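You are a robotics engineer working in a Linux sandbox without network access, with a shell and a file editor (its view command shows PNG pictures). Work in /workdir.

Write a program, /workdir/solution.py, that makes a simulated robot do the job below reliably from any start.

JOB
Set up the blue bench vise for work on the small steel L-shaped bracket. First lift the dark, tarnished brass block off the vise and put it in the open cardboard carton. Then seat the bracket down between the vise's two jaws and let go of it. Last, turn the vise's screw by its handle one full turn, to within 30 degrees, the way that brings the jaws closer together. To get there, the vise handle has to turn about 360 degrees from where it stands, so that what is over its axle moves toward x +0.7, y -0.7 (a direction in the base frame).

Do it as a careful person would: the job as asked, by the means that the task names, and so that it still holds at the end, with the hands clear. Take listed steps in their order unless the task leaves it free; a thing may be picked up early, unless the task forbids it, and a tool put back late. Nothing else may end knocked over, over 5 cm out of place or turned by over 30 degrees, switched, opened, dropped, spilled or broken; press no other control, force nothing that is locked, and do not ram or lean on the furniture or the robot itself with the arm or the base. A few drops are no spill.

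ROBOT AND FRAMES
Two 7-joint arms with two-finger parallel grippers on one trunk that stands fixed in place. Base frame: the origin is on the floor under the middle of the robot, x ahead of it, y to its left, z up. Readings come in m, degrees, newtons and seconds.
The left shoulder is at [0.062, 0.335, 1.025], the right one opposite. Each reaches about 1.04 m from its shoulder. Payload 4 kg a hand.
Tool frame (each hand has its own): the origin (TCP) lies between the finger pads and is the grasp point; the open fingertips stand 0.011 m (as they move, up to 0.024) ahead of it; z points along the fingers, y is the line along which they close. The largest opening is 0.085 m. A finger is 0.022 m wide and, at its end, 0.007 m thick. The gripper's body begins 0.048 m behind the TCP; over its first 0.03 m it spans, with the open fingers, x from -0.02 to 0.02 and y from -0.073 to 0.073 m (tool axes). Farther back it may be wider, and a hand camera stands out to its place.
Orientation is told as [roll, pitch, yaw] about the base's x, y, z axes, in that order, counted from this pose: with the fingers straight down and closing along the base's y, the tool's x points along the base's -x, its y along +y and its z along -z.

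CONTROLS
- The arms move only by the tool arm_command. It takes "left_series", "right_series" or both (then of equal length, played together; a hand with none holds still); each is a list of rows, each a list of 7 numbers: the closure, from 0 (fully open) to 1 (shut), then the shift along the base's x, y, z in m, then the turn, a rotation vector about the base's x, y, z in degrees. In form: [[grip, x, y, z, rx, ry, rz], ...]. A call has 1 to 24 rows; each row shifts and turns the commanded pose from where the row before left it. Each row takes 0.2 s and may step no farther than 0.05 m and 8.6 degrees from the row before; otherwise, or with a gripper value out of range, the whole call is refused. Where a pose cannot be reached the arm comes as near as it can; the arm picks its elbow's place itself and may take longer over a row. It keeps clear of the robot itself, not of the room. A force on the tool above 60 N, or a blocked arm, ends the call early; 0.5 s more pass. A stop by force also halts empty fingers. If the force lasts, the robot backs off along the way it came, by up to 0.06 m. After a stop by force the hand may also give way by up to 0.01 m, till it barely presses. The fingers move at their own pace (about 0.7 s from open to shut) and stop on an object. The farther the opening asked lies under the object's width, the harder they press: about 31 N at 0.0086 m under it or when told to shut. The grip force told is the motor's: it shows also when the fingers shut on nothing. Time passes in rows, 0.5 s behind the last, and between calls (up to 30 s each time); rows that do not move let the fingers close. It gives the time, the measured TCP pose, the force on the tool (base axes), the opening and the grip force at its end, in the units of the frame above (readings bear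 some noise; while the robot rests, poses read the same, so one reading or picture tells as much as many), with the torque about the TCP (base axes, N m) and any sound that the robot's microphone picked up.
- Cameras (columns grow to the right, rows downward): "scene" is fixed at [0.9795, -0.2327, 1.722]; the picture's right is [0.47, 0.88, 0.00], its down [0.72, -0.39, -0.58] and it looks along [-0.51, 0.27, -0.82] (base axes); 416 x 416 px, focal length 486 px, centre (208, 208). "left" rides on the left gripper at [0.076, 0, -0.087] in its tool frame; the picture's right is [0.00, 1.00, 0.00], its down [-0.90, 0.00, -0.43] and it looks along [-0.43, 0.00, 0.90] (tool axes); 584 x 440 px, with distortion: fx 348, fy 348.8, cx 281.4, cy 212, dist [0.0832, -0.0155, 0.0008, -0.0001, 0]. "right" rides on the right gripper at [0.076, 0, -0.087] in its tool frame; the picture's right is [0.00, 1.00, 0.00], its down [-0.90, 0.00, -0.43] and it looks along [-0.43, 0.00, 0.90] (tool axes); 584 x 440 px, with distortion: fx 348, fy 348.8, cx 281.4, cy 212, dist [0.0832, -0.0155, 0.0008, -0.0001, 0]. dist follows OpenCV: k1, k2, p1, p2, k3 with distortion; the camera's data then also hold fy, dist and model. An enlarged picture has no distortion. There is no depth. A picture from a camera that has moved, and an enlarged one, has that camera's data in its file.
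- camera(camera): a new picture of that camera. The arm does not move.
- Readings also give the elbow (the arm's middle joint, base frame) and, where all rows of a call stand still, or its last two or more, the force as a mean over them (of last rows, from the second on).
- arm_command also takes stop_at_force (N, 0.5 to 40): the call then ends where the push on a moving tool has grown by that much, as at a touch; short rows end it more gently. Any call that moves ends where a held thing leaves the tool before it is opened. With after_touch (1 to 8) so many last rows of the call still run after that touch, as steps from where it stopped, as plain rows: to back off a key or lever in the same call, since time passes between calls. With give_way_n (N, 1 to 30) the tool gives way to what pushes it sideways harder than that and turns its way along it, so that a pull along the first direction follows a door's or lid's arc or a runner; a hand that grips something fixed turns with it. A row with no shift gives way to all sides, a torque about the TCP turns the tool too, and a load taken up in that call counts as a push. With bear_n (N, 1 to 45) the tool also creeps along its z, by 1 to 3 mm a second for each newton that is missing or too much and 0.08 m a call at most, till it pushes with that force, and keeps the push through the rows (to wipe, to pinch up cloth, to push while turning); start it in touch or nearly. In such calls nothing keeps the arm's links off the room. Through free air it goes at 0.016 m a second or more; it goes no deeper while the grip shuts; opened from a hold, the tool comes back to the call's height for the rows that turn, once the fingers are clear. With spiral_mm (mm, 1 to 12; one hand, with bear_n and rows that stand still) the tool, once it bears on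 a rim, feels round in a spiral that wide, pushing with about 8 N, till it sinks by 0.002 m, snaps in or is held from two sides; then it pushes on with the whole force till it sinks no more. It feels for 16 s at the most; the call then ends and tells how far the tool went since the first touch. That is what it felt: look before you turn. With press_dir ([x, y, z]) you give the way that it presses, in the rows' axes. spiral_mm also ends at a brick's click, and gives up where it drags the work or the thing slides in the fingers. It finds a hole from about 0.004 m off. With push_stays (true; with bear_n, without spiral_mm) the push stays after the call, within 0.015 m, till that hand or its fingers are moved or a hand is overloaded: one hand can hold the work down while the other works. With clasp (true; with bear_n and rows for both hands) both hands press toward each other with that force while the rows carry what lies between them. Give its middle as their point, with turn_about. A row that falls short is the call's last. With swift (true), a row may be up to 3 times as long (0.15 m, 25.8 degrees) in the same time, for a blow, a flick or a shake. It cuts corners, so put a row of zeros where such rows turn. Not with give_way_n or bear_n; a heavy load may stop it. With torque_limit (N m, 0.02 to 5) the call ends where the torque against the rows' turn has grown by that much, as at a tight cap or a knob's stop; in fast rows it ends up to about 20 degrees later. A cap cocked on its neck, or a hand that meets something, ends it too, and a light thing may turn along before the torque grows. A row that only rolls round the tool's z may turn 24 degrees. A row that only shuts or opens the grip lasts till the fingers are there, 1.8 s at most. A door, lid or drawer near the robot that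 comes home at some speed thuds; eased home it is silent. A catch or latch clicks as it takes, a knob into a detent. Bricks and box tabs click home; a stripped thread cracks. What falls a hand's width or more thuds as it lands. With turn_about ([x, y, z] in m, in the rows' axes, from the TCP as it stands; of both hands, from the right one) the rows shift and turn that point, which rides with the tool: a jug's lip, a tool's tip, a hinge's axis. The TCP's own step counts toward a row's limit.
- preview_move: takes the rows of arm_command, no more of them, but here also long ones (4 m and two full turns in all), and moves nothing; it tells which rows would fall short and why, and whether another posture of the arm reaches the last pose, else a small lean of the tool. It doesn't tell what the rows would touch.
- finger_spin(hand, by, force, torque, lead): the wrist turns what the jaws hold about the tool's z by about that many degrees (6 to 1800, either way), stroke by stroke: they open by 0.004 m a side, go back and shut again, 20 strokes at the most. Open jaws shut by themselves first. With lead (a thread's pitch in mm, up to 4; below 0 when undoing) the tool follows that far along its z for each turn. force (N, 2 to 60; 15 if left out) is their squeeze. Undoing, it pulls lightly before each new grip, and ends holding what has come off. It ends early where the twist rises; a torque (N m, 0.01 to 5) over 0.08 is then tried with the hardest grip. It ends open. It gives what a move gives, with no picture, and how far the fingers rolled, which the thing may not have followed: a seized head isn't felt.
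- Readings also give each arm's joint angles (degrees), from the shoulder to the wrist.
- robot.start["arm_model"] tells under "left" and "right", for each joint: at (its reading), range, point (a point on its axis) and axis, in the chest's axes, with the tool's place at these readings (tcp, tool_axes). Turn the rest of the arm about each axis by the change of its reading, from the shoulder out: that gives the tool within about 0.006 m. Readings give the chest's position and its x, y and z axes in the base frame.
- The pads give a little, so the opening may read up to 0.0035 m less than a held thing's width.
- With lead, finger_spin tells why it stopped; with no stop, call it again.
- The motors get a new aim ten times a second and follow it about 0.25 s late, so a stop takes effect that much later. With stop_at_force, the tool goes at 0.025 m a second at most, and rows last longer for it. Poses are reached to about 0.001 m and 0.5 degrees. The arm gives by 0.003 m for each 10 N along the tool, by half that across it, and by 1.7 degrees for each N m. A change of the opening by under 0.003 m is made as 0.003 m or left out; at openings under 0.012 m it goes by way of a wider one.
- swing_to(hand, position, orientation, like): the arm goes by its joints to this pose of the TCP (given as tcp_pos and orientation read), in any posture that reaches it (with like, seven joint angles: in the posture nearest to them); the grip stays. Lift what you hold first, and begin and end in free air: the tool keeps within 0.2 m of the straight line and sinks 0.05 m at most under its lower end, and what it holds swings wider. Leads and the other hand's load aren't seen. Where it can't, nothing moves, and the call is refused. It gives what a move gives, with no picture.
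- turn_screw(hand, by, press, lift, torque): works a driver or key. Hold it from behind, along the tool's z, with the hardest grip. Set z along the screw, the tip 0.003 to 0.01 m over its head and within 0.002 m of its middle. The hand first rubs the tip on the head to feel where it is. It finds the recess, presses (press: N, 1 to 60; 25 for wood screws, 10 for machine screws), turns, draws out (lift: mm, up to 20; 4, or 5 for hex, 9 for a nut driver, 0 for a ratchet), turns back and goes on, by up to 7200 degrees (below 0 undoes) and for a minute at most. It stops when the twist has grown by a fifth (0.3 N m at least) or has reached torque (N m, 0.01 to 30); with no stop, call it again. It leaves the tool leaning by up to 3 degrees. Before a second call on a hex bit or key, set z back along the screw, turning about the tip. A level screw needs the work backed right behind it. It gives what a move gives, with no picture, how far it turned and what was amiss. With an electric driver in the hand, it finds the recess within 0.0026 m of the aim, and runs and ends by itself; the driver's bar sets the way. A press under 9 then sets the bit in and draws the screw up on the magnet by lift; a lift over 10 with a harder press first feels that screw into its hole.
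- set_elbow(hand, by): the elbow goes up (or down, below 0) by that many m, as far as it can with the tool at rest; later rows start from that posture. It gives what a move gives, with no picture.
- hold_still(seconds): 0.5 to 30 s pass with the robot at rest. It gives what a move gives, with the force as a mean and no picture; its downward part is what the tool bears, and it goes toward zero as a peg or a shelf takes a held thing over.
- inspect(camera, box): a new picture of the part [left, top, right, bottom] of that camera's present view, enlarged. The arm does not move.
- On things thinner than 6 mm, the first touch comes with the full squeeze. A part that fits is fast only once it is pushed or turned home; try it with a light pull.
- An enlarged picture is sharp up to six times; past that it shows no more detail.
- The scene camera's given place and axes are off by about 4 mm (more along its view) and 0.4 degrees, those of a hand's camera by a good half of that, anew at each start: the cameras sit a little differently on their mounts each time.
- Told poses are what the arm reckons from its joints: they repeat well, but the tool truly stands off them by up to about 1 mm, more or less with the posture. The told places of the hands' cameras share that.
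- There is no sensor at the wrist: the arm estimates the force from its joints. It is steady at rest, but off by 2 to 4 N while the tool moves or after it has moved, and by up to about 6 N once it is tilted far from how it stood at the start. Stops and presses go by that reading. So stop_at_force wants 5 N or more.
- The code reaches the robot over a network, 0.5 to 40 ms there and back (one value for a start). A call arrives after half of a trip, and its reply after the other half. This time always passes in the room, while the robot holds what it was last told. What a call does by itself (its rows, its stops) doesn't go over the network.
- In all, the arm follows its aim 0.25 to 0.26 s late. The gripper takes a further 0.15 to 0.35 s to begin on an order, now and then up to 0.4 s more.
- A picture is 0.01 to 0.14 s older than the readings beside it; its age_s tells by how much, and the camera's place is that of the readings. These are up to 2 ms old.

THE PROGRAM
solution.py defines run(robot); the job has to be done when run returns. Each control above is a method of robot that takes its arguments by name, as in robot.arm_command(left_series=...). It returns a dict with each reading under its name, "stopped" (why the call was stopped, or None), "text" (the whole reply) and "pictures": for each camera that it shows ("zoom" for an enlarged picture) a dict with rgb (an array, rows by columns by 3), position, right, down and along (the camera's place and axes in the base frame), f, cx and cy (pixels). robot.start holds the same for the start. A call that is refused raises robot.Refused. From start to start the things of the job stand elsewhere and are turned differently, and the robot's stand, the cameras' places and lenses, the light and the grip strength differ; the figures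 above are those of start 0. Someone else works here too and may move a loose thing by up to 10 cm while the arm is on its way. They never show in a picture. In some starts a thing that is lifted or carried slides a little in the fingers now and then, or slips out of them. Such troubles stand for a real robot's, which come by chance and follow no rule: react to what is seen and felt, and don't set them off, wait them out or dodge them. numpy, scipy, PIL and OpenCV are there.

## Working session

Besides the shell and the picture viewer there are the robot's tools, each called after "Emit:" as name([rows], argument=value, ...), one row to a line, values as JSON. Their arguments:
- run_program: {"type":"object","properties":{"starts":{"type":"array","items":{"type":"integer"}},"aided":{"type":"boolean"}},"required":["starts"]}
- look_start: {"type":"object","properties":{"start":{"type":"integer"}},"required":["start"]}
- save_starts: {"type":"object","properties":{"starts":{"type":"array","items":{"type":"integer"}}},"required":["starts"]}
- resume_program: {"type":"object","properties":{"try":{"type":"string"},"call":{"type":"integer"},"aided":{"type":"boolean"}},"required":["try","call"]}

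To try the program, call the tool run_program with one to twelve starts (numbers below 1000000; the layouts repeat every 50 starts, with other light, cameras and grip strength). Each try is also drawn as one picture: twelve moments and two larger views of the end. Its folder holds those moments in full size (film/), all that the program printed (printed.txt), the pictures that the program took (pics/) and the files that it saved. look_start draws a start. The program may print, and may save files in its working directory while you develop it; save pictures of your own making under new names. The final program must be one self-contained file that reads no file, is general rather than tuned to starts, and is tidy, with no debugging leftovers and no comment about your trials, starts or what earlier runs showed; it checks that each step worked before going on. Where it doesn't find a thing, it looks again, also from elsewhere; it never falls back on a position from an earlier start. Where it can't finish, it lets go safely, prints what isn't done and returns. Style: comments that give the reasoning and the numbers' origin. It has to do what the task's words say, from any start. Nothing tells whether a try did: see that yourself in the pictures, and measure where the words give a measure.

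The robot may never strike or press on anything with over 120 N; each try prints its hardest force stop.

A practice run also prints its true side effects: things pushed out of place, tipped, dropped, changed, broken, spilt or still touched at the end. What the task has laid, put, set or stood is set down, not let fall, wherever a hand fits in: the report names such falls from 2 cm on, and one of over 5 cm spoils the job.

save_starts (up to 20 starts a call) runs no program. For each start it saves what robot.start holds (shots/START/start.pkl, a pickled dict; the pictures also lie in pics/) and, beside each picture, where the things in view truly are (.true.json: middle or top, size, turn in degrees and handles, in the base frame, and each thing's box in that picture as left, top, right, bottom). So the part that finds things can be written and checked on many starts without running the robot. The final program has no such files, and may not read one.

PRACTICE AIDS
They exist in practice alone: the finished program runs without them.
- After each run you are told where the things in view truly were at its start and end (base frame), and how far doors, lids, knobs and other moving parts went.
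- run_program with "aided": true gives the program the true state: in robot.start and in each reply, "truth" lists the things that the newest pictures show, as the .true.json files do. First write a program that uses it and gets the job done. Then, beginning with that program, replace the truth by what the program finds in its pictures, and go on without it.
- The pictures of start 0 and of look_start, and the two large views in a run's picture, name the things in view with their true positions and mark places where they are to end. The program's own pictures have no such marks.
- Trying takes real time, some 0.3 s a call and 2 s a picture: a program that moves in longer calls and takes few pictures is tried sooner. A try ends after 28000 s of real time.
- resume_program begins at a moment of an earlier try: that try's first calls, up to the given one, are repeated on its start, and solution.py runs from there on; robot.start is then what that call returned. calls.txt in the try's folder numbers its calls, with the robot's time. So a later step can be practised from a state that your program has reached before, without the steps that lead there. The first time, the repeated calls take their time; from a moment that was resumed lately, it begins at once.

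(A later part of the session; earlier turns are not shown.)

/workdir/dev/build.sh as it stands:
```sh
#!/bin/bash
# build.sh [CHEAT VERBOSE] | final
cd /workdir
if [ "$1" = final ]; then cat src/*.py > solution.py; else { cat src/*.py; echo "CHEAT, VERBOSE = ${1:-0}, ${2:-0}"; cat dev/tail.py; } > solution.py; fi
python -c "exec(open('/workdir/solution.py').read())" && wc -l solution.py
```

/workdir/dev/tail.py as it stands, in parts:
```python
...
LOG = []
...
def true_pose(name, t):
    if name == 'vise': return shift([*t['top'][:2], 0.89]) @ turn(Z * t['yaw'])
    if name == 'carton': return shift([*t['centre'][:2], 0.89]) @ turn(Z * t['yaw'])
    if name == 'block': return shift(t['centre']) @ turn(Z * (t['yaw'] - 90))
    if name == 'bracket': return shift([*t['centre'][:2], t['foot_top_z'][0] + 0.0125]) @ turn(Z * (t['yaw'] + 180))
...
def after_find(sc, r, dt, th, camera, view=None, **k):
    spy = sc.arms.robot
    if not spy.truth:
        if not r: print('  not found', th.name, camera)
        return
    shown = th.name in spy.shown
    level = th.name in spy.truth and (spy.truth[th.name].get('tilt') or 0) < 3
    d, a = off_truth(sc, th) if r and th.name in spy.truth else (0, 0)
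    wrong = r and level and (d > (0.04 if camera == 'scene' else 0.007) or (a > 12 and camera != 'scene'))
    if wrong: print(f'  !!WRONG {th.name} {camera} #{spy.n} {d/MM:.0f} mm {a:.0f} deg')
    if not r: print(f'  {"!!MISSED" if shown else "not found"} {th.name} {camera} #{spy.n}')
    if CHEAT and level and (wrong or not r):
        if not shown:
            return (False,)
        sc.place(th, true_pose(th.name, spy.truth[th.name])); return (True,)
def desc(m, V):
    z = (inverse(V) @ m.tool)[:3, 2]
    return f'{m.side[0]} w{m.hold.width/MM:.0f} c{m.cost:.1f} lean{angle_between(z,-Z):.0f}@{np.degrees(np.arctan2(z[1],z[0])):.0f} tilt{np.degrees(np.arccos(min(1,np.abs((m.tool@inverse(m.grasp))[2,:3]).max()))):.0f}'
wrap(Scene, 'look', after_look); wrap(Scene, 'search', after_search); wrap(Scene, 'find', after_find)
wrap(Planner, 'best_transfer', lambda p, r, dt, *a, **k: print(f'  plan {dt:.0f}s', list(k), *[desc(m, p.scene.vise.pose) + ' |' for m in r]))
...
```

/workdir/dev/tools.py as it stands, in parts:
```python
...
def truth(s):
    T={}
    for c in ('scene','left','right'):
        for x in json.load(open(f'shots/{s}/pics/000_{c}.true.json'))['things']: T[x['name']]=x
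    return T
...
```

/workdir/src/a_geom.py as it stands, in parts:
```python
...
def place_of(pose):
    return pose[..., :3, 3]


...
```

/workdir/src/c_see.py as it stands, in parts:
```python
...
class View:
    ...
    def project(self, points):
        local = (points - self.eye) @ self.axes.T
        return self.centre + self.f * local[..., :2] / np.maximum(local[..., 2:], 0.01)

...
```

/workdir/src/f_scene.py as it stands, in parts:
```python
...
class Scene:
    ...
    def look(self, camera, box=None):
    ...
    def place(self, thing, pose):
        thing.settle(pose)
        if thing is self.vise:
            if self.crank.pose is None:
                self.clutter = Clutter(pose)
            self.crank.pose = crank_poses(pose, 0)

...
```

View /workdir/dev/m.png

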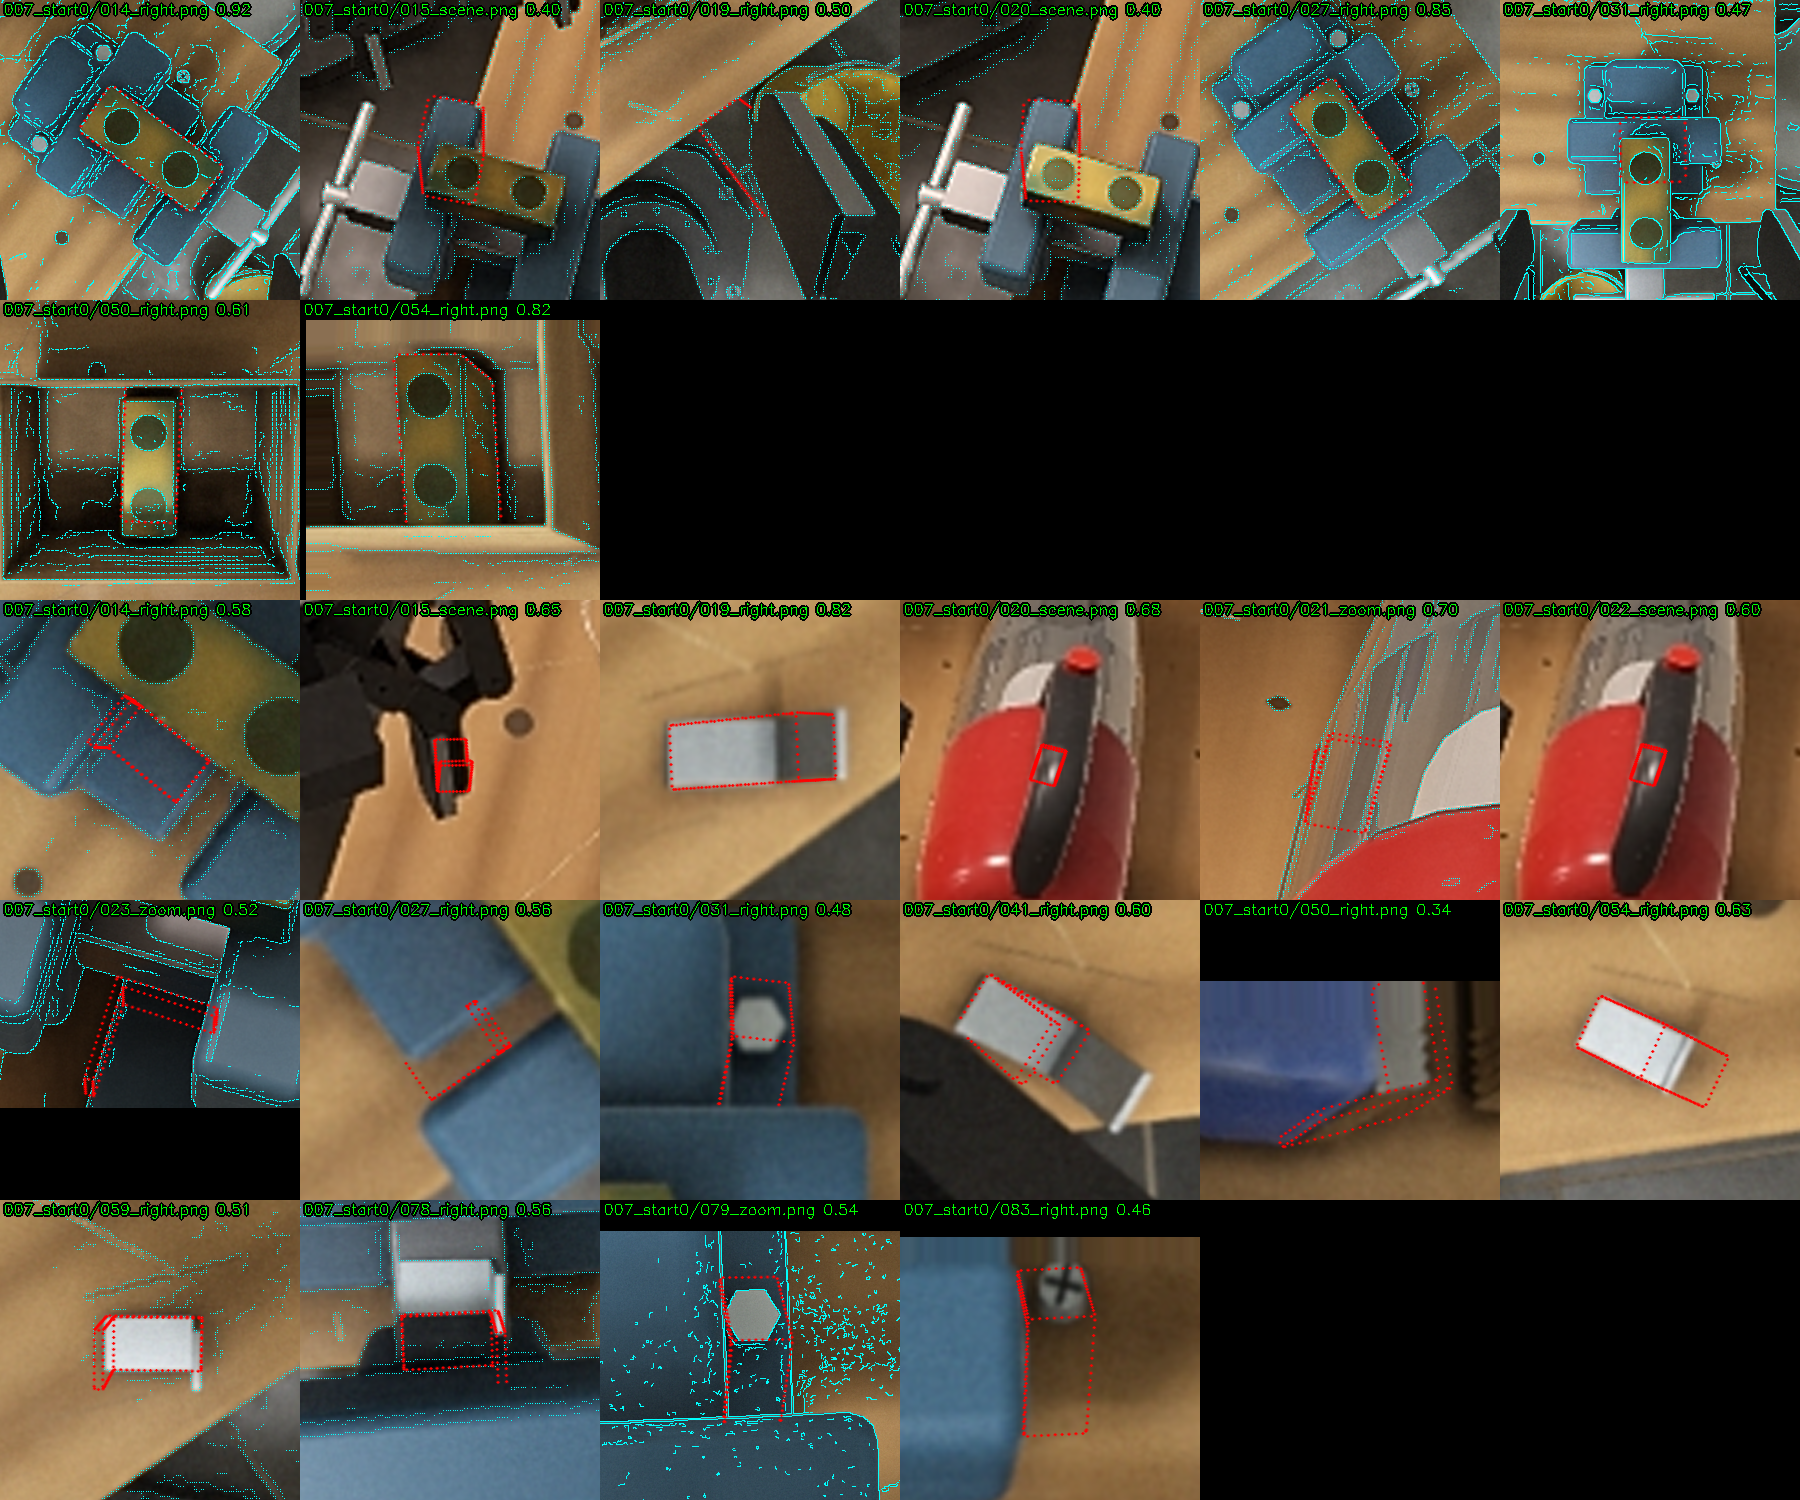

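```bash
cd /workdir && python - <<'EOF'
p='dev/tail.py'; s=open(p).read()
s=s.replace("""            return (False,)
        sc.place(th,""","""            return (False,)
        if th.holds:
            v = sc.views[-1]; P = true_pose(th.name, spy.truth[th.name]); half = max(35, 0.9 * th.size * v.f / np.linalg.norm(place_of(P) - v.eye))
            if half < 120:
                m = np.clip(v.project(place_of(P)), half, v.size - half); sc.look(camera, np.r_[m - half, m + half].round().astype(int).tolist()).entry['asked'].append(th.name)
        sc.place(th,""")
s=s.replace("    shown = th.name in spy.shown\n","    shown = th.name in [e for e in LOG if not e['box']][-1]['shown']\n")
open(p,'w').write(s)
EOF
dev/build.sh 1 1
```

```text
1421 solution.py
```

Emit:
run_program(starts=[1,14,22,4,30,16], aided=true)

```text
start 1: the program ran to its end; ended at 138 s after 78 calls; force stops 0; side effects: none; picture: runs/008_start1/film.png
truly, at the start (base frame, m): tarnished brass manifold middle [0.67, 0.515, 1.014], turned 90.0 degrees; empty pump carton middle [0.525, 0.509, 0.925], turned 174.0 degrees; corner brace middle [0.648, 0.663, 0.902], turned 75.0 degrees; vise jaws top [0.67, 0.515, 0.961], turned 0.0 degrees; vise handle middle [0.686, 0.419, 0.923], turned to 0.0 degrees (shut 0.0, open 2880.0); vise jaw middle [0.67, 0.481, 0.963], slid to 0.0 (shut 0.0, open 0.04); pipe wrench middle [0.33, 0.735, 0.905], turned 0.0 degrees
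truly, at the end (base frame, m): tarnished brass manifold middle [0.527, 0.512, 0.908], turned 84.0 degrees; empty pump carton middle [0.525, 0.509, 0.925], turned 174.0 degrees; corner brace middle [0.671, 0.517, 0.973], turned 90.0 degrees; vise jaws top [0.67, 0.515, 0.961], turned 0.0 degrees; vise handle middle [0.686, 0.419, 0.923], turned to 0.0 degrees (shut 0.0, open 2880.0); vise jaw middle [0.67, 0.481, 0.963], slid to 0.0 (shut 0.0, open 0.04)
truly, parts that move: vise handle turns from 0 (shut) to 2880 (open) degrees: 0 at the start, 0 to 0 on the way, 0 at the end; vise jaw slides from 0 (shut) to 40 (open) mm: 0 at the start, 0 to 0 on the way, 0 at the end
  t124.9 p[658.8 513.6 998.7] w14.0 F[-0.4  1.4  0. ] q[ -6  44   7  52  12  81 -80]  
   #72 l n6 g0.84 S20 t127.8 p[ 658.7  513.4 1058.4] w14.0 F[ 2.  -0.3 -1.4] q[ -6  44   8  41  11  92 -77]  
   #73 l n1 g0.00  t129.3 p[ 658.7  513.5 1058.3] w85.1 F[ 1.9 -0.3 -1.3] q[ -6  44   8  41  11  92 -77]  
  search bracket in #74 left 2.0s 0.84 err [1.1 1.  0.4] [-5.3 -0.1 -0.2] tilt0
  search bracket in #75 left zoom 1.1s 0.93 err [0.9 1.6 0.4] [-5.3 -0.  -1. ] tilt0
   #77 l n22 g0.00  t137.9 p[ 673.4  338.5 1063.2] w84.8 F[ 0.  -0.6 -0.4] q[  2  45 -15  38  27  98  38]  
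  crank 0.78 0s lean 38 at 0.4 true 0.0
Traceback (most recent call last):
  File "solution.py", line 1418, in run
    try: real_run(spy)
         ~~~~~~~~^^^^^
  File "solution.py", line 1323, in run
    job.work(to_do)
    ~~~~~~~~^^^^^^^
  File "solution.py", line 1302, in work
    self.turn_screw()
    ~~~~~~~~~~~~~~~^^
  File "solution.py", line 1260, in turn_screw
    reached = self.crank(angle, end)
  File "solution.py", line 1275, in crank
    _, side, holding = min(self.planner.best_cranking(side, np.linspace(angle, goal, 13))
                       ~~~^^^^^^^^^^^^^^^^^^^^^^^^^^^^^^^^^^^^^^^^^^^^^^^^^^^^^^^^^^^^^^^
  File "solution.py", line 1275, in <genexpr>
    _, side, holding = min(self.planner.best_cranking(side, np.linspace(angle, goal, 13))
                           ~~~~~~~~~~~~~~~~~~~~~~~~~~^^^^^^^^^^^^^^^^^^^^^^^^^^^^^^^^^^^^
  File "solution.py", line 1361, in g
    t0 = time.process_time(); r = f(self, *a, **k); o = after(self, r, time.process_time() - t0, *a, **k)
                                  ~^^^^^^^^^^^^^^^
  File "solution.py", line 693, in best_cranking
    genes = evolve(cost, [15, 10], 4, 30, 12)
  File "solution.py", line 458, in evolve
    costs = cost(genes)
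  File "solution.py", line 689, in cost
    each += self.scene.clutter.cost(apply(tools, corners(hand)))
            ~~~~~~~~~~~~~~~~~~~~~~~^^^^^^^^^^^^^^^^^^^^^^^^^^^^^
  File "solution.py", line 841, in cost
    heights = cv2.remap(self.heights, local[..., 1] / self.CELL, local[..., 0] / self.CELL,
cv2.error: OpenCV(4.12.0) /io/opencv/modules/imgproc/src/imgwarp.cpp:1713: error: (-215:Assertion failed) dst.cols < SHRT_MAX && dst.rows < SHRT_MAX && src.cols < SHRT_MAX && src.rows < SHRT_MAX in function 'remap'


END real 404s cpu 51s calls 78 pictures 31 robot 137.9s

start 14: the program ran to its end; ended at 363 s after 184 calls; force stops 0; side effects: none; picture: runs/008_start14/film.png
truly, at the start (base frame, m): tarnished brass manifold middle [0.665, -0.47, 1.014], turned 0.0 degrees; empty pump carton middle [0.708, -0.28, 0.925], turned -62.0 degrees; corner brace middle [0.755, -0.557, 0.902], turned 170.0 degrees; vise jaws top [0.665, -0.47, 0.961], turned -90.0 degrees; vise handle middle [0.569, -0.486, 0.923], turned to 0.0 degrees (shut 0.0, open 2880.0); vise jaw middle [0.631, -0.47, 0.963], slid to 0.0 (shut 0.0, open 0.04)
truly, at the end (base frame, m): tarnished brass manifold middle [0.708, -0.278, 0.908], turned 28.0 degrees; empty pump carton middle [0.708, -0.28, 0.925], turned -61.0 degrees; corner brace middle [0.758, -0.54, 0.902], turned 162.0 degrees; vise jaws top [0.665, -0.47, 0.961], turned -90.0 degrees; vise handle middle [0.569, -0.486, 0.923], turned to 0.0 degrees (shut 0.0, open 2880.0)
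truly, parts that move: vise handle turns from 0 (shut) to 2880 (open) degrees: 0 at the start, 0 to 0 on the way, 0 at the end; vise jaw slides from 0 (shut) to 40 (open) mm: 0 at the start, 0 to 0 on the way, 0 at the end
bracket in #164 right 0.8s 0.72 err [ 1.   1.6 -0.5] [0.  0.  0.3] tilt0
  search bracket in #165 right zoom 0.4s 0.97 err [ 0.8  1.6 -0.5] [0.  0.  0.3] tilt0
   #166 r n1 g0.76  t327.2 p[ 754.4 -548.9  990.9] w19.9 F[-0.6 -2.1 -0.6] q[-20  58 -11  23   9  87  -2]  
   #167 r n1 g0.76  t328.0 p[ 754.4 -548.9  990.9] w19.9 F[-0.4 -2.1 -0.7] q[-20  58 -11  23   9  87  -2]  
   #168 r n13 g0.76 S7 t331.6 p[ 754.1 -551.9  934.5] w19.9 F[ 0.1 -3.6  2.4] q[-22  58 -11  35   9  76  -2] stopped in row 13 (right hand): the force on the tool changed by as much as was asked; the 
  advance short 4.9
   #169 r n6 g0.76 S20 t334.5 p[ 754.2 -549.5  994.2] w19.9 F[-1.  -0.5  0.7] q[-20  59 -11  22   8  88  -2]  
Trying again: the hand met something on its way to the bracket.
   #170 r n1 g0.00  t336.3 p[ 754.2 -549.5  994.1] w85.0 F[-0.9 -0.5  0.8] q[-20  59 -11  22   8  88  -2]  
  search bracket in #171 right 0.8s 0.76 err [ 0.8  1.6 -0.5] [0.  0.  0.3] tilt0
  search bracket in #172 right zoom 0.4s 0.97 err [ 1.   1.6 -0.5] [0.  0.  0.3] tilt0
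  plan 4s [] r w2 c1.6 lean11@79 tilt1 | r w2 c0.0 lean11@89 tilt0 |
   #174 r n11 g0.00  t344.6 p[ 754.4 -548.2  990.4] w85.0 F[ 0. -1.  0.] q[-20  58 -10  23   8  87  -2]  
  search bracket in #175 right 0.8s 0.70 err [ 0.5  2.  -0.5] [ 0.   0.  -0.5] tilt0
  search bracket in #176 right zoom 0.4s 0.97 err [ 1.   1.8 -0.5] [0.  0.  0.3] tilt0
   #177 r n1 g0.76  t347.6 p[ 754.2 -548.5  990.5] w20.3 F[-0.5 -0.9 -0.4] q[-20  58 -10  24   8  87  -2]  
   #178 r n1 g0.76  t348.4 p[ 755.6 -549.6  990.6] w20.3 F[ 0.6 -0.4  0.5] q[-20  59 -10  23   8  87  -2]  
   #179 r n13 g0.76 S7 t351.7 p[ 754.  -550.6  937.2] w19.9 F[-0.9 -3.8  1.8] q[-21  58 -10  35   8  77  -3] stopped in row 13 (right hand): the force on the tool changed by as much as was asked; the 
  advance short 7.0
   #180 r n7 g0.76 S20 t354.6 p[ 753.8 -548.   997.8] w20.3 F[ 0.1 -0.3 -0.4] q[-20  58 -10  22   7  88  -2]  
Trying again: the hand met something on its way to the bracket.
   #181 r n1 g0.00  t356.4 p[ 753.8 -548.   997.8] w85.0 F[-0.1 -0.3 -0.1] q[-20  58 -10  22   7  88  -2]  
Stopped: the bracket could not be put in its place. Not done: seat the bracket in the vise; turn the screw.
   #183 r n24 g0.00  t361.8 p[ 271.5 -587.3 1244.8] w85.0 F[ 0.4 -0.1  0.3] q[-49   5   2  64   0 110   1]  
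   #184 r n2 g0.00  t362.8 p[ 271.7 -587.4 1224.5] w85.0 F[ 0.6 -0.1  1.9] q[-49   4   2  69   0 107   1]  
END real 1084s cpu 137s calls 184 pictures 66 robot 362.8s

start 22: the program ran to its end; ended at 295 s after 115 calls; force stops 0; side effects: none; picture: runs/008_start22/film.png
truly, at the start (base frame, m): tarnished brass manifold middle [0.873, -0.145, 1.014], turned 45.0 degrees; empty pump carton middle [0.643, 0.14, 0.925], turned 129.0 degrees; corner brace middle [0.935, 0.059, 0.902], turned 179.0 degrees; vise jaws top [0.873, -0.145, 0.961], turned -45.0 degrees; vise handle middle [0.817, -0.224, 0.923], turned to 0.0 degrees (shut 0.0, open 2880.0)
truly, at the end (base frame, m): tarnished brass manifold middle [0.639, 0.14, 0.908], turned 39.0 degrees; empty pump carton middle [0.642, 0.139, 0.925], turned 129.0 degrees; corner brace middle [0.873, -0.145, 0.973], turned -144.0 degrees; vise jaws top [0.873, -0.145, 0.961], turned -45.0 degrees; vise handle middle [0.817, -0.224, 0.923], turned to 0.0 degrees (shut 0.0, open 2880.0); vise jaw middle [0.849, -0.169, 0.963], slid to 0.0 (shut 0.0, open 0.04)
truly, parts that move: vise handle turns from 0 (shut) to 2880 (open) degrees: 0 at the start, 0 to 0 on the way, 0 at the end; vise jaw slides from 0 (shut) to 40 (open) mm: 0 at the start, 0 to 0 on the way, 0 at the end; tine cap drawer slides from 0 (shut) to 110 (open) mm: 0 at the start, 0 to 0 on the way, 0 at the end; rack wheel drawer slides from 0 (shut) to 110 (open) mm: 0 at the start, 0 to 0 on the way, 0 at the end; cartridge fuse drawer slides from 0 (shut) to 110 (open) mm: -0 at the start, -0 to -0 on the way, -0 at the end
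873.2 -152.4 1003.1] w14.1 F[-0.3 -1.1  0.6] q[  7  56 -10  35   3  56  29]  
   #109 r n7 g0.84 S20 t285.8 p[ 857.9 -157.8 1063.5] w14.1 F[ 0.1 -2.  -0.4] q[  7  53 -10  30   2  63  29]  
   #110 r n1 g0.00  t287.3 p[ 857.7 -157.9 1063.4] w85.1 F[ 0.1 -2.  -0.4] q[  7  53 -10  30   2  63  29]  
  search bracket in #111 right 1.5s 0.86 err [ 0.4  2.  -0.8] [0. 0. 0.] tilt0
  search bracket in #112 right zoom 1.0s 0.96 err [ 0.6  2.  -0.8] [ 0.   0.  -0.8] tilt0
   #114 r n19 g0.00  t294.7 p[ 709.2 -246.  1053.2] w85.1 F[-0.2 -1.3 -0.2] q[ 20  28  19  77 -10  47 -75]  
  crank 0.77 0s lean 34 at -0.9 true 0.0
Traceback (most recent call last):
  File "solution.py", line 1418, in run
    try: real_run(spy)
         ~~~~~~~~^^^^^
  File "solution.py", line 1323, in run
    job.work(to_do)
    ~~~~~~~~^^^^^^^
  File "solution.py", line 1302, in work
    self.turn_screw()
    ~~~~~~~~~~~~~~~^^
  File "solution.py", line 1260, in turn_screw
    reached = self.crank(angle, end)
  File "solution.py", line 1275, in crank
    _, side, holding = min(self.planner.best_cranking(side, np.linspace(angle, goal, 13))
                       ~~~^^^^^^^^^^^^^^^^^^^^^^^^^^^^^^^^^^^^^^^^^^^^^^^^^^^^^^^^^^^^^^^
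  File "solution.py", line 1275, in <genexpr>
    _, side, holding = min(self.planner.best_cranking(side, np.linspace(angle, goal, 13))
                           ~~~~~~~~~~~~~~~~~~~~~~~~~~^^^^^^^^^^^^^^^^^^^^^^^^^^^^^^^^^^^^
  File "solution.py", line 1361, in g
    t0 = time.process_time(); r = f(self, *a, **k); o = after(self, r, time.process_time() - t0, *a, **k)
                                  ~^^^^^^^^^^^^^^^
  File "solution.py", line 693, in best_cranking
    genes = evolve(cost, [15, 10], 4, 30, 12)
  File "solution.py", line 458, in evolve
    costs = cost(genes)
  File "solution.py", line 689, in cost
    each += self.scene.clutter.cost(apply(tools, corners(hand)))
            ~~~~~~~~~~~~~~~~~~~~~~~^^^^^^^^^^^^^^^^^^^^^^^^^^^^^
  File "solution.py", line 841, in cost
    heights = cv2.remap(self.heights, local[..., 1] / self.CELL, local[..., 0] / self.CELL,
cv2.error: OpenCV(4.12.0) /io/opencv/modules/imgproc/src/imgwarp.cpp:1713: error: (-215:Assertion failed) dst.cols < SHRT_MAX && dst.rows < SHRT_MAX && src.cols < SHRT_MAX && src.rows < SHRT_MAX in function 'remap'


END real 904s cpu 66s calls 115 pictures 33 robot 294.7s

start 4: the program ran to its end; ended at 456 s after 148 calls; force stops 0; side effects: none; picture: runs/008_start4/film.png
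truly, at the start (base frame, m): tarnished brass manifold middle [0.767, -0.11, 1.014], turned 45.0 degrees; empty pump carton middle [0.378, 0.298, 0.925], turned -137.0 degrees; corner brace middle [0.85, 0.066, 0.902], turned -77.0 degrees; vise jaws top [0.767, -0.11, 0.961], turned -45.0 degrees; vise handle middle [0.711, -0.189, 0.923], turned to 0.0 degrees (shut 0.0, open 2880.0)
truly, at the end (base frame, m): tarnished brass manifold middle [0.374, 0.293, 0.908], turned 132.0 degrees; empty pump carton middle [0.377, 0.294, 0.925], turned -139.0 degrees; corner brace middle [0.769, -0.109, 0.973], turned -137.0 degrees; vise jaws top [0.767, -0.11, 0.961], turned -45.0 degrees; vise handle middle [0.711, -0.189, 0.923], turned to 0.0 degrees (shut 0.0, open 2880.0); vise jaw middle [0.743, -0.134, 0.963], slid to 0.0 (shut 0.0, open 0.04); hand vacuum middle [0.357, 0.527, 0.966], turned -45.0 degrees; machine screw drawer middle [0.523, 0.778, 1.124], slid to 0.0 (shut 0.0, open 0.11); wood screw drawer middle [0.452, 0.85, 1.124], slid to 0.0 (shut 0.0, open 0.11); wing nut drawer middle [0.523, 0.778, 1.054], slid to 0.0 (shut 0.0, open 0.11); hex nut drawer middle [0.452, 0.85, 1.054], slid to -0.0 (shut 0.0, open 0.11); cap nut drawer middle [0.595, 0.707, 1.054], slid to 0.0 (shut 0.0, open 0.11); wall anchor drawer middle [0.523, 0.778, 0.984], slid to -0.0 (shut 0.0, open 0.11); fender washer drawer middle [0.452, 0.85, 0.984], slid to 0.0 (shut 0.0, open 0.11); cup hook drawer middle [0.595, 0.707, 0.984], slid to 0.0 (shut 0.0, open 0.11); flat washer drawer middle [0.666, 0.635, 1.054], slid to -0.0 (shut 0.0, open 0.11)
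truly, parts that move: vise handle turns from 0 (shut) to 2880 (open) degrees: 0 at the start, 0 to 0 on the way, 0 at the end; machine screw drawer slides from 0 (shut) to 110 (open) mm: 0 at the start, 0 to 0 on the way, 0 at the end; cap nut drawer slides from 0 (shut) to 110 (open) mm: 0 at the start, 0 to 0 on the way, 0 at the end; wing nut drawer slides from 0 (shut) to 110 (open) mm: 0 at the start, 0 to 0 on the way, 0 at the end; wood screw drawer slides from 0 (shut) to 110 (open) mm: 0 at the start, 0 to 0 on the way, 0 at the end; flat washer drawer slides from 0 (shut) to 110 (open) mm: -0 at the start, -0 to -0 on the way, -0 at the end; hex nut drawer slides from 0 (shut) to 110 (open) mm: -0 at the start, -0 to -0 on the way, -0 at the end; cup hook drawer slides from 0 (shut) to 110 (open) mm: 0 at the start, 0 to 0 on the way, 0 at the end
6 -120.1  998. ] w14.0 F[0.3 1.5 2. ] q[ 10  49 -11  46   2  64  27]  
   #142 r n7 g0.84 S20 t447.7 p[ 770.1 -119.7 1058.2] w14.0 F[-0.7  3.4  0.9] q[ 11  49 -11  34   2  75  27]  
   #143 r n1 g0.00  t449.5 p[ 770.2 -120.1 1058.5] w84.7 F[-0.8  3.4  0.8] q[ 10  49 -11  34   2  75  27]  
  search bracket in #144 right 1.5s 0.63 err [-3.7  2.9  0. ] [-7.6  1.5 -0.8] tilt0
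  search bracket in #145 right zoom 0.9s 0.86 err [-1.8  1.6  0. ] [-7.6  1.5 -0. ] tilt0
   #147 r n13 g0.00  t455.6 p[ 588.  -210.7 1045.2] w84.7 F[-1.   2.5  2.1] q[ -7  13 -24 104  14  31  79]  
  crank 0.73 0s lean 42 at -1.0 true 0.0
Traceback (most recent call last):
  File "solution.py", line 1418, in run
    try: real_run(spy)
         ~~~~~~~~^^^^^
  File "solution.py", line 1323, in run
    job.work(to_do)
    ~~~~~~~~^^^^^^^
  File "solution.py", line 1302, in work
    self.turn_screw()
    ~~~~~~~~~~~~~~~^^
  File "solution.py", line 1260, in turn_screw
    reached = self.crank(angle, end)
  File "solution.py", line 1275, in crank
    _, side, holding = min(self.planner.best_cranking(side, np.linspace(angle, goal, 13))
                       ~~~^^^^^^^^^^^^^^^^^^^^^^^^^^^^^^^^^^^^^^^^^^^^^^^^^^^^^^^^^^^^^^^
  File "solution.py", line 1275, in <genexpr>
    _, side, holding = min(self.planner.best_cranking(side, np.linspace(angle, goal, 13))
                           ~~~~~~~~~~~~~~~~~~~~~~~~~~^^^^^^^^^^^^^^^^^^^^^^^^^^^^^^^^^^^^
  File "solution.py", line 1361, in g
    t0 = time.process_time(); r = f(self, *a, **k); o = after(self, r, time.process_time() - t0, *a, **k)
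                                  ~^^^^^^^^^^^^^^^
  File "solution.py", line 693, in best_cranking
    genes = evolve(cost, [15, 10], 4, 30, 12)
  File "solution.py", line 458, in evolve
    costs = cost(genes)
  File "solution.py", line 689, in cost
    each += self.scene.clutter.cost(apply(tools, corners(hand)))
            ~~~~~~~~~~~~~~~~~~~~~~~^^^^^^^^^^^^^^^^^^^^^^^^^^^^^
  File "solution.py", line 841, in cost
    heights = cv2.remap(self.heights, local[..., 1] / self.CELL, local[..., 0] / self.CELL,
cv2.error: OpenCV(4.12.0) /io/opencv/modules/imgproc/src/imgwarp.cpp:1713: error: (-215:Assertion failed) dst.cols < SHRT_MAX && dst.rows < SHRT_MAX && src.cols < SHRT_MAX && src.rows < SHRT_MAX in function 'remap'


END real 1340s cpu 70s calls 148 pictures 36 robot 455.6s

start 30: the program ran to its end; ended at 168 s after 89 calls; force stops 0; side effects: none; picture: runs/008_start30/film.png
truly, at the start (base frame, m): tarnished brass manifold middle [0.62, 0.515, 1.014], turned 90.0 degrees; empty pump carton middle [0.156, 0.534, 0.925], turned -158.0 degrees; corner brace middle [0.676, 0.759, 0.902], turned 102.0 degrees; vise jaws top [0.62, 0.515, 0.961], turned 0.0 degrees; vise handle middle [0.636, 0.42, 0.923], turned to 0.0 degrees (shut 0.0, open 2880.0); vise jaw middle [0.62, 0.481, 0.963], slid to 0.0 (shut 0.0, open 0.04); pipe wrench middle [0.28, 0.735, 0.905], turned 0.0 degrees
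truly, at the end (base frame, m): tarnished brass manifold middle [0.159, 0.537, 0.908], turned -68.0 degrees; empty pump carton middle [0.156, 0.534, 0.925], turned -158.0 degrees; corner brace middle [0.62, 0.521, 0.973], turned 179.0 degrees; vise jaws top [0.62, 0.515, 0.961], turned 0.0 degrees; vise handle middle [0.636, 0.42, 0.923], turned to 0.0 degrees (shut 0.0, open 2880.0); vise jaw middle [0.62, 0.481, 0.963], slid to 0.0 (shut 0.0, open 0.04)
truly, parts that move: vise handle turns from 0 (shut) to 2880 (open) degrees: 0 at the start, 0 to 0 on the way, 0 at the end; vise jaw slides from 0 (shut) to 40 (open) mm: 0 at the start, 0 to 0 on the way, 0 at the end; pipe plug drawer slides from 0 (shut) to 110 (open) mm: -0 at the start, -0 to -0 on the way, -0 at the end; copper cap drawer slides from 0 (shut) to 110 (open) mm: -0 at the start, -0 to -0 on the way, -0 at the end; water heater dial turns from 0 (shut) to 240 (open) degrees: 120 at the start, 120 to 120 on the way, 120 at the end
p[ 620.3  510.6 1005.5] w21.8 F[-1.4 -0.4  0.2] q[-22  40 -30  64  40  82 -98]  
   #83 l n7 g0.74 S20 t157.9 p[ 619.5  510.7 1066.2] w21.8 F[-2.7  0.5 -1.3] q[-20  39 -29  55  38  90 -93]  
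   #84 l n1 g0.00  t159.5 p[ 619.5  510.8 1066. ] w85.0 F[-2.8  0.6 -1.3] q[-20  39 -29  55  38  90 -93]  
  search bracket in #85 left 1.7s 0.60 err [-24.1   8.4  37.9] [ 0.   0.  93.4] tilt0
  search bracket in #86 left zoom 1.1s 0.88 err [-0.2 -0.6 -1.1] [0.  0.  0.2] tilt0
   #88 l n21 g0.00  t167.7 p[ 635.3  335.3 1060.9] w85.0 F[-3.  -0.1 -1.7] q[ -6  50 -50  42  52 109  18]  
  crank 0.75 0s lean 41 at 0.8 true 0.0
Traceback (most recent call last):
  File "solution.py", line 1418, in run
    try: real_run(spy)
         ~~~~~~~~^^^^^
  File "solution.py", line 1323, in run
    job.work(to_do)
    ~~~~~~~~^^^^^^^
  File "solution.py", line 1302, in work
    self.turn_screw()
    ~~~~~~~~~~~~~~~^^
  File "solution.py", line 1260, in turn_screw
    reached = self.crank(angle, end)
  File "solution.py", line 1275, in crank
    _, side, holding = min(self.planner.best_cranking(side, np.linspace(angle, goal, 13))
                       ~~~^^^^^^^^^^^^^^^^^^^^^^^^^^^^^^^^^^^^^^^^^^^^^^^^^^^^^^^^^^^^^^^
  File "solution.py", line 1275, in <genexpr>
    _, side, holding = min(self.planner.best_cranking(side, np.linspace(angle, goal, 13))
                           ~~~~~~~~~~~~~~~~~~~~~~~~~~^^^^^^^^^^^^^^^^^^^^^^^^^^^^^^^^^^^^
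  File "solution.py", line 1361, in g
    t0 = time.process_time(); r = f(self, *a, **k); o = after(self, r, time.process_time() - t0, *a, **k)
                                  ~^^^^^^^^^^^^^^^
  File "solution.py", line 693, in best_cranking
    genes = evolve(cost, [15, 10], 4, 30, 12)
  File "solution.py", line 458, in evolve
    costs = cost(genes)
  File "solution.py", line 689, in cost
    each += self.scene.clutter.cost(apply(tools, corners(hand)))
            ~~~~~~~~~~~~~~~~~~~~~~~^^^^^^^^^^^^^^^^^^^^^^^^^^^^^
  File "solution.py", line 841, in cost
    heights = cv2.remap(self.heights, local[..., 1] / self.CELL, local[..., 0] / self.CELL,
cv2.error: OpenCV(4.12.0) /io/opencv/modules/imgproc/src/imgwarp.cpp:1713: error: (-215:Assertion failed) dst.cols < SHRT_MAX && dst.rows < SHRT_MAX && src.cols < SHRT_MAX && src.rows < SHRT_MAX in function 'remap'


END real 490s cpu 50s calls 89 pictures 32 robot 167.7s

start 16: the program ran to its end; ended at 313 s after 142 calls; force stops 0; side effects: none; picture: runs/008_start16/film.png
truly, at the start (base frame, m): tarnished brass manifold middle [0.803, -0.074, 1.014], turned 45.0 degrees; empty pump carton middle [0.528, 0.25, 0.925], turned -134.0 degrees; corner brace middle [0.482, 0.308, 0.902], turned 114.0 degrees; vise jaws top [0.803, -0.074, 0.961], turned -45.0 degrees; vise handle middle [0.746, -0.153, 0.923], turned to 0.0 degrees (shut 0.0, open 2880.0); hand vacuum power button middle [0.449, 0.506, 1.042], slid to -0.0 (shut 0.0, open 0.002)
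truly, at the end (base frame, m): tarnished brass manifold middle [0.523, 0.244, 0.908], turned 49.0 degrees; empty pump carton middle [0.528, 0.251, 0.925], turned -134.0 degrees; corner brace middle [0.717, 0.159, 0.902], turned -148.0 degrees
truly, parts that move: vise handle turns from 0 (shut) to 2880 (open) degrees: 0 at the start, 0 to 0 on the way, 0 at the end; hand vacuum power button slides from 0 (shut) to 2 (open) mm: -0 at the start, -0 to -0 on the way, -0 at the end; vise jaw slides from 0 (shut) to 40 (open) mm: 0 at the start, 0 to 0 on the way, 0 at the end; cartridge fuse drawer slides from 0 (shut) to 110 (open) mm: -0 at the start, -0 to -0 on the way, -0 at the end
here it should.
   #123 l n5 g1.00  t245.2 p[718. 147. 993.] w2.1 F[ 0.   0.2 -1.5] q[ 29  50  28  42 -12  81 -44]  
  in hand 0.86 bracket True err [-3.4 -1.4 -8.7] [-1.2  0.8 -0. ] tilt3 moved [-0.6 -0.2  0. ] [-0.   0.4  0. ]
  placing 0s l w2 c0.0 lean13@74 tilt1 detour 0.00
   #125 l n1 g1.00  t246.7 p[718.  147.1 992.9] w2.1 F[ 0.1  0.1 -1.6] q[ 29  50  28  42 -12  81 -44]  
   #126 l n12 g1.00 S7 t249.6 p[718.1 147.7 937.3] w2.1 F[ 0.3 -0.2 -0.8] q[ 30  52  27  50 -12  72 -43]  
  advance short 0.7
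   #127 l n9 g1.00 S7 t251.9 p[717.6 146.2 925.1] w2.1 F[0.9 0.6 0.1] q[ 30  52  27  52 -12  70 -44]  
  advance short 1.0
   #128 l n7 g1.00  t253.9 p[718.8 147.6 993.2] w2.1 F[ 0.   0.5 -0.9] q[ 29  50  27  42 -12  81 -44]  
Trying again: the bracket did not touch down where it should.
   #130 l n5 g1.00  t255.6 p[718.2 146.7 992.1] w2.1 F[ 0.1  0.3 -1.2] q[ 29  50  27  42 -12  80 -44]  
  in hand 0.85 bracket True err [-2.7 -1.4 -7.9] [-1.   0.7 -0.3] tilt3 moved [0.4 0.  0.8] [-0. -0. -0.]
  placing 1s l w2 c0.0 lean14@74 tilt1 detour 0.00
   #132 l n1 g1.00  t257.1 p[718.2 146.6 992.3] w2.1 F[ 0.1  0.3 -1.2] q[ 29  50  27  42 -12  80 -44]  
   #133 l n12 g1.00 S7 t260.1 p[717.4 146.1 936.8] w2.1 F[-0.1  0.8 -1.5] q[ 31  52  29  50 -13  72 -43]  
  advance short 1.1
   #134 l n9 g1.00 S7 t262.5 p[718.6 147.1 924.9] w2.1 F[ 1.3 -0.1  1.1] q[ 31  52  28  52 -14  70 -43]  
  advance short 1.1
   #135 l n7 g1.00  t264.5 p[719.1 146.7 992.1] w2.1 F[-0.5  0.3 -1.9] q[ 29  50  28  42 -13  80 -43]  
Trying again: the bracket did not touch down where it should.
Stopped: there is no place for the bracket. Not done: seat the bracket in the vise; turn the screw.
   #136 l n24 g1.00 S7 t268.2 p[718.7 146.6 924.9] w2.1 F[0.5 0.1 0.1] q[ 31  52  28  51 -13  70 -43] stopped in row 16 (left hand): the force on the tool changed by as much as was asked; the  
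  advance short 232.8
   #137 l n1 g0.84  t269.4 p[718.7 146.6 924.7] w14.1 F[ 0.8  0.1 -0.9] q[ 31  52  28  51 -13  70 -43]  
   #138 l n6 g0.84 S20 t272.3 p[719.3 147.2 984.4] w14.1 F[ 0.6  1.2 -1. ] q[ 29  51  28  43 -12  79 -43]  
   #139 l n1 g0.00  t274.0 p[718.6 146.6 984.9] w85.2 F[ 1.4  0.8 -1.4] q[ 29  50  28  43 -12  79 -43]  
   #141 l n24 g0.00 S15 t297.0 p[ 355.8  344.5 1224.3] w85.2 F[ 1.3  0.5 -1.4] q[ 35  -7  29  79   7 101 -46]  
   #142 l n16 g0.00 S15 t312.6 p[ 273.8  588.4 1224.5] w85.2 F[ 1.1  0.  -1.2] q[ 64 -21  82  70  23 111 -24]  
END real 1009s cpu 55s calls 142 pictures 33 robot 312.6s
```

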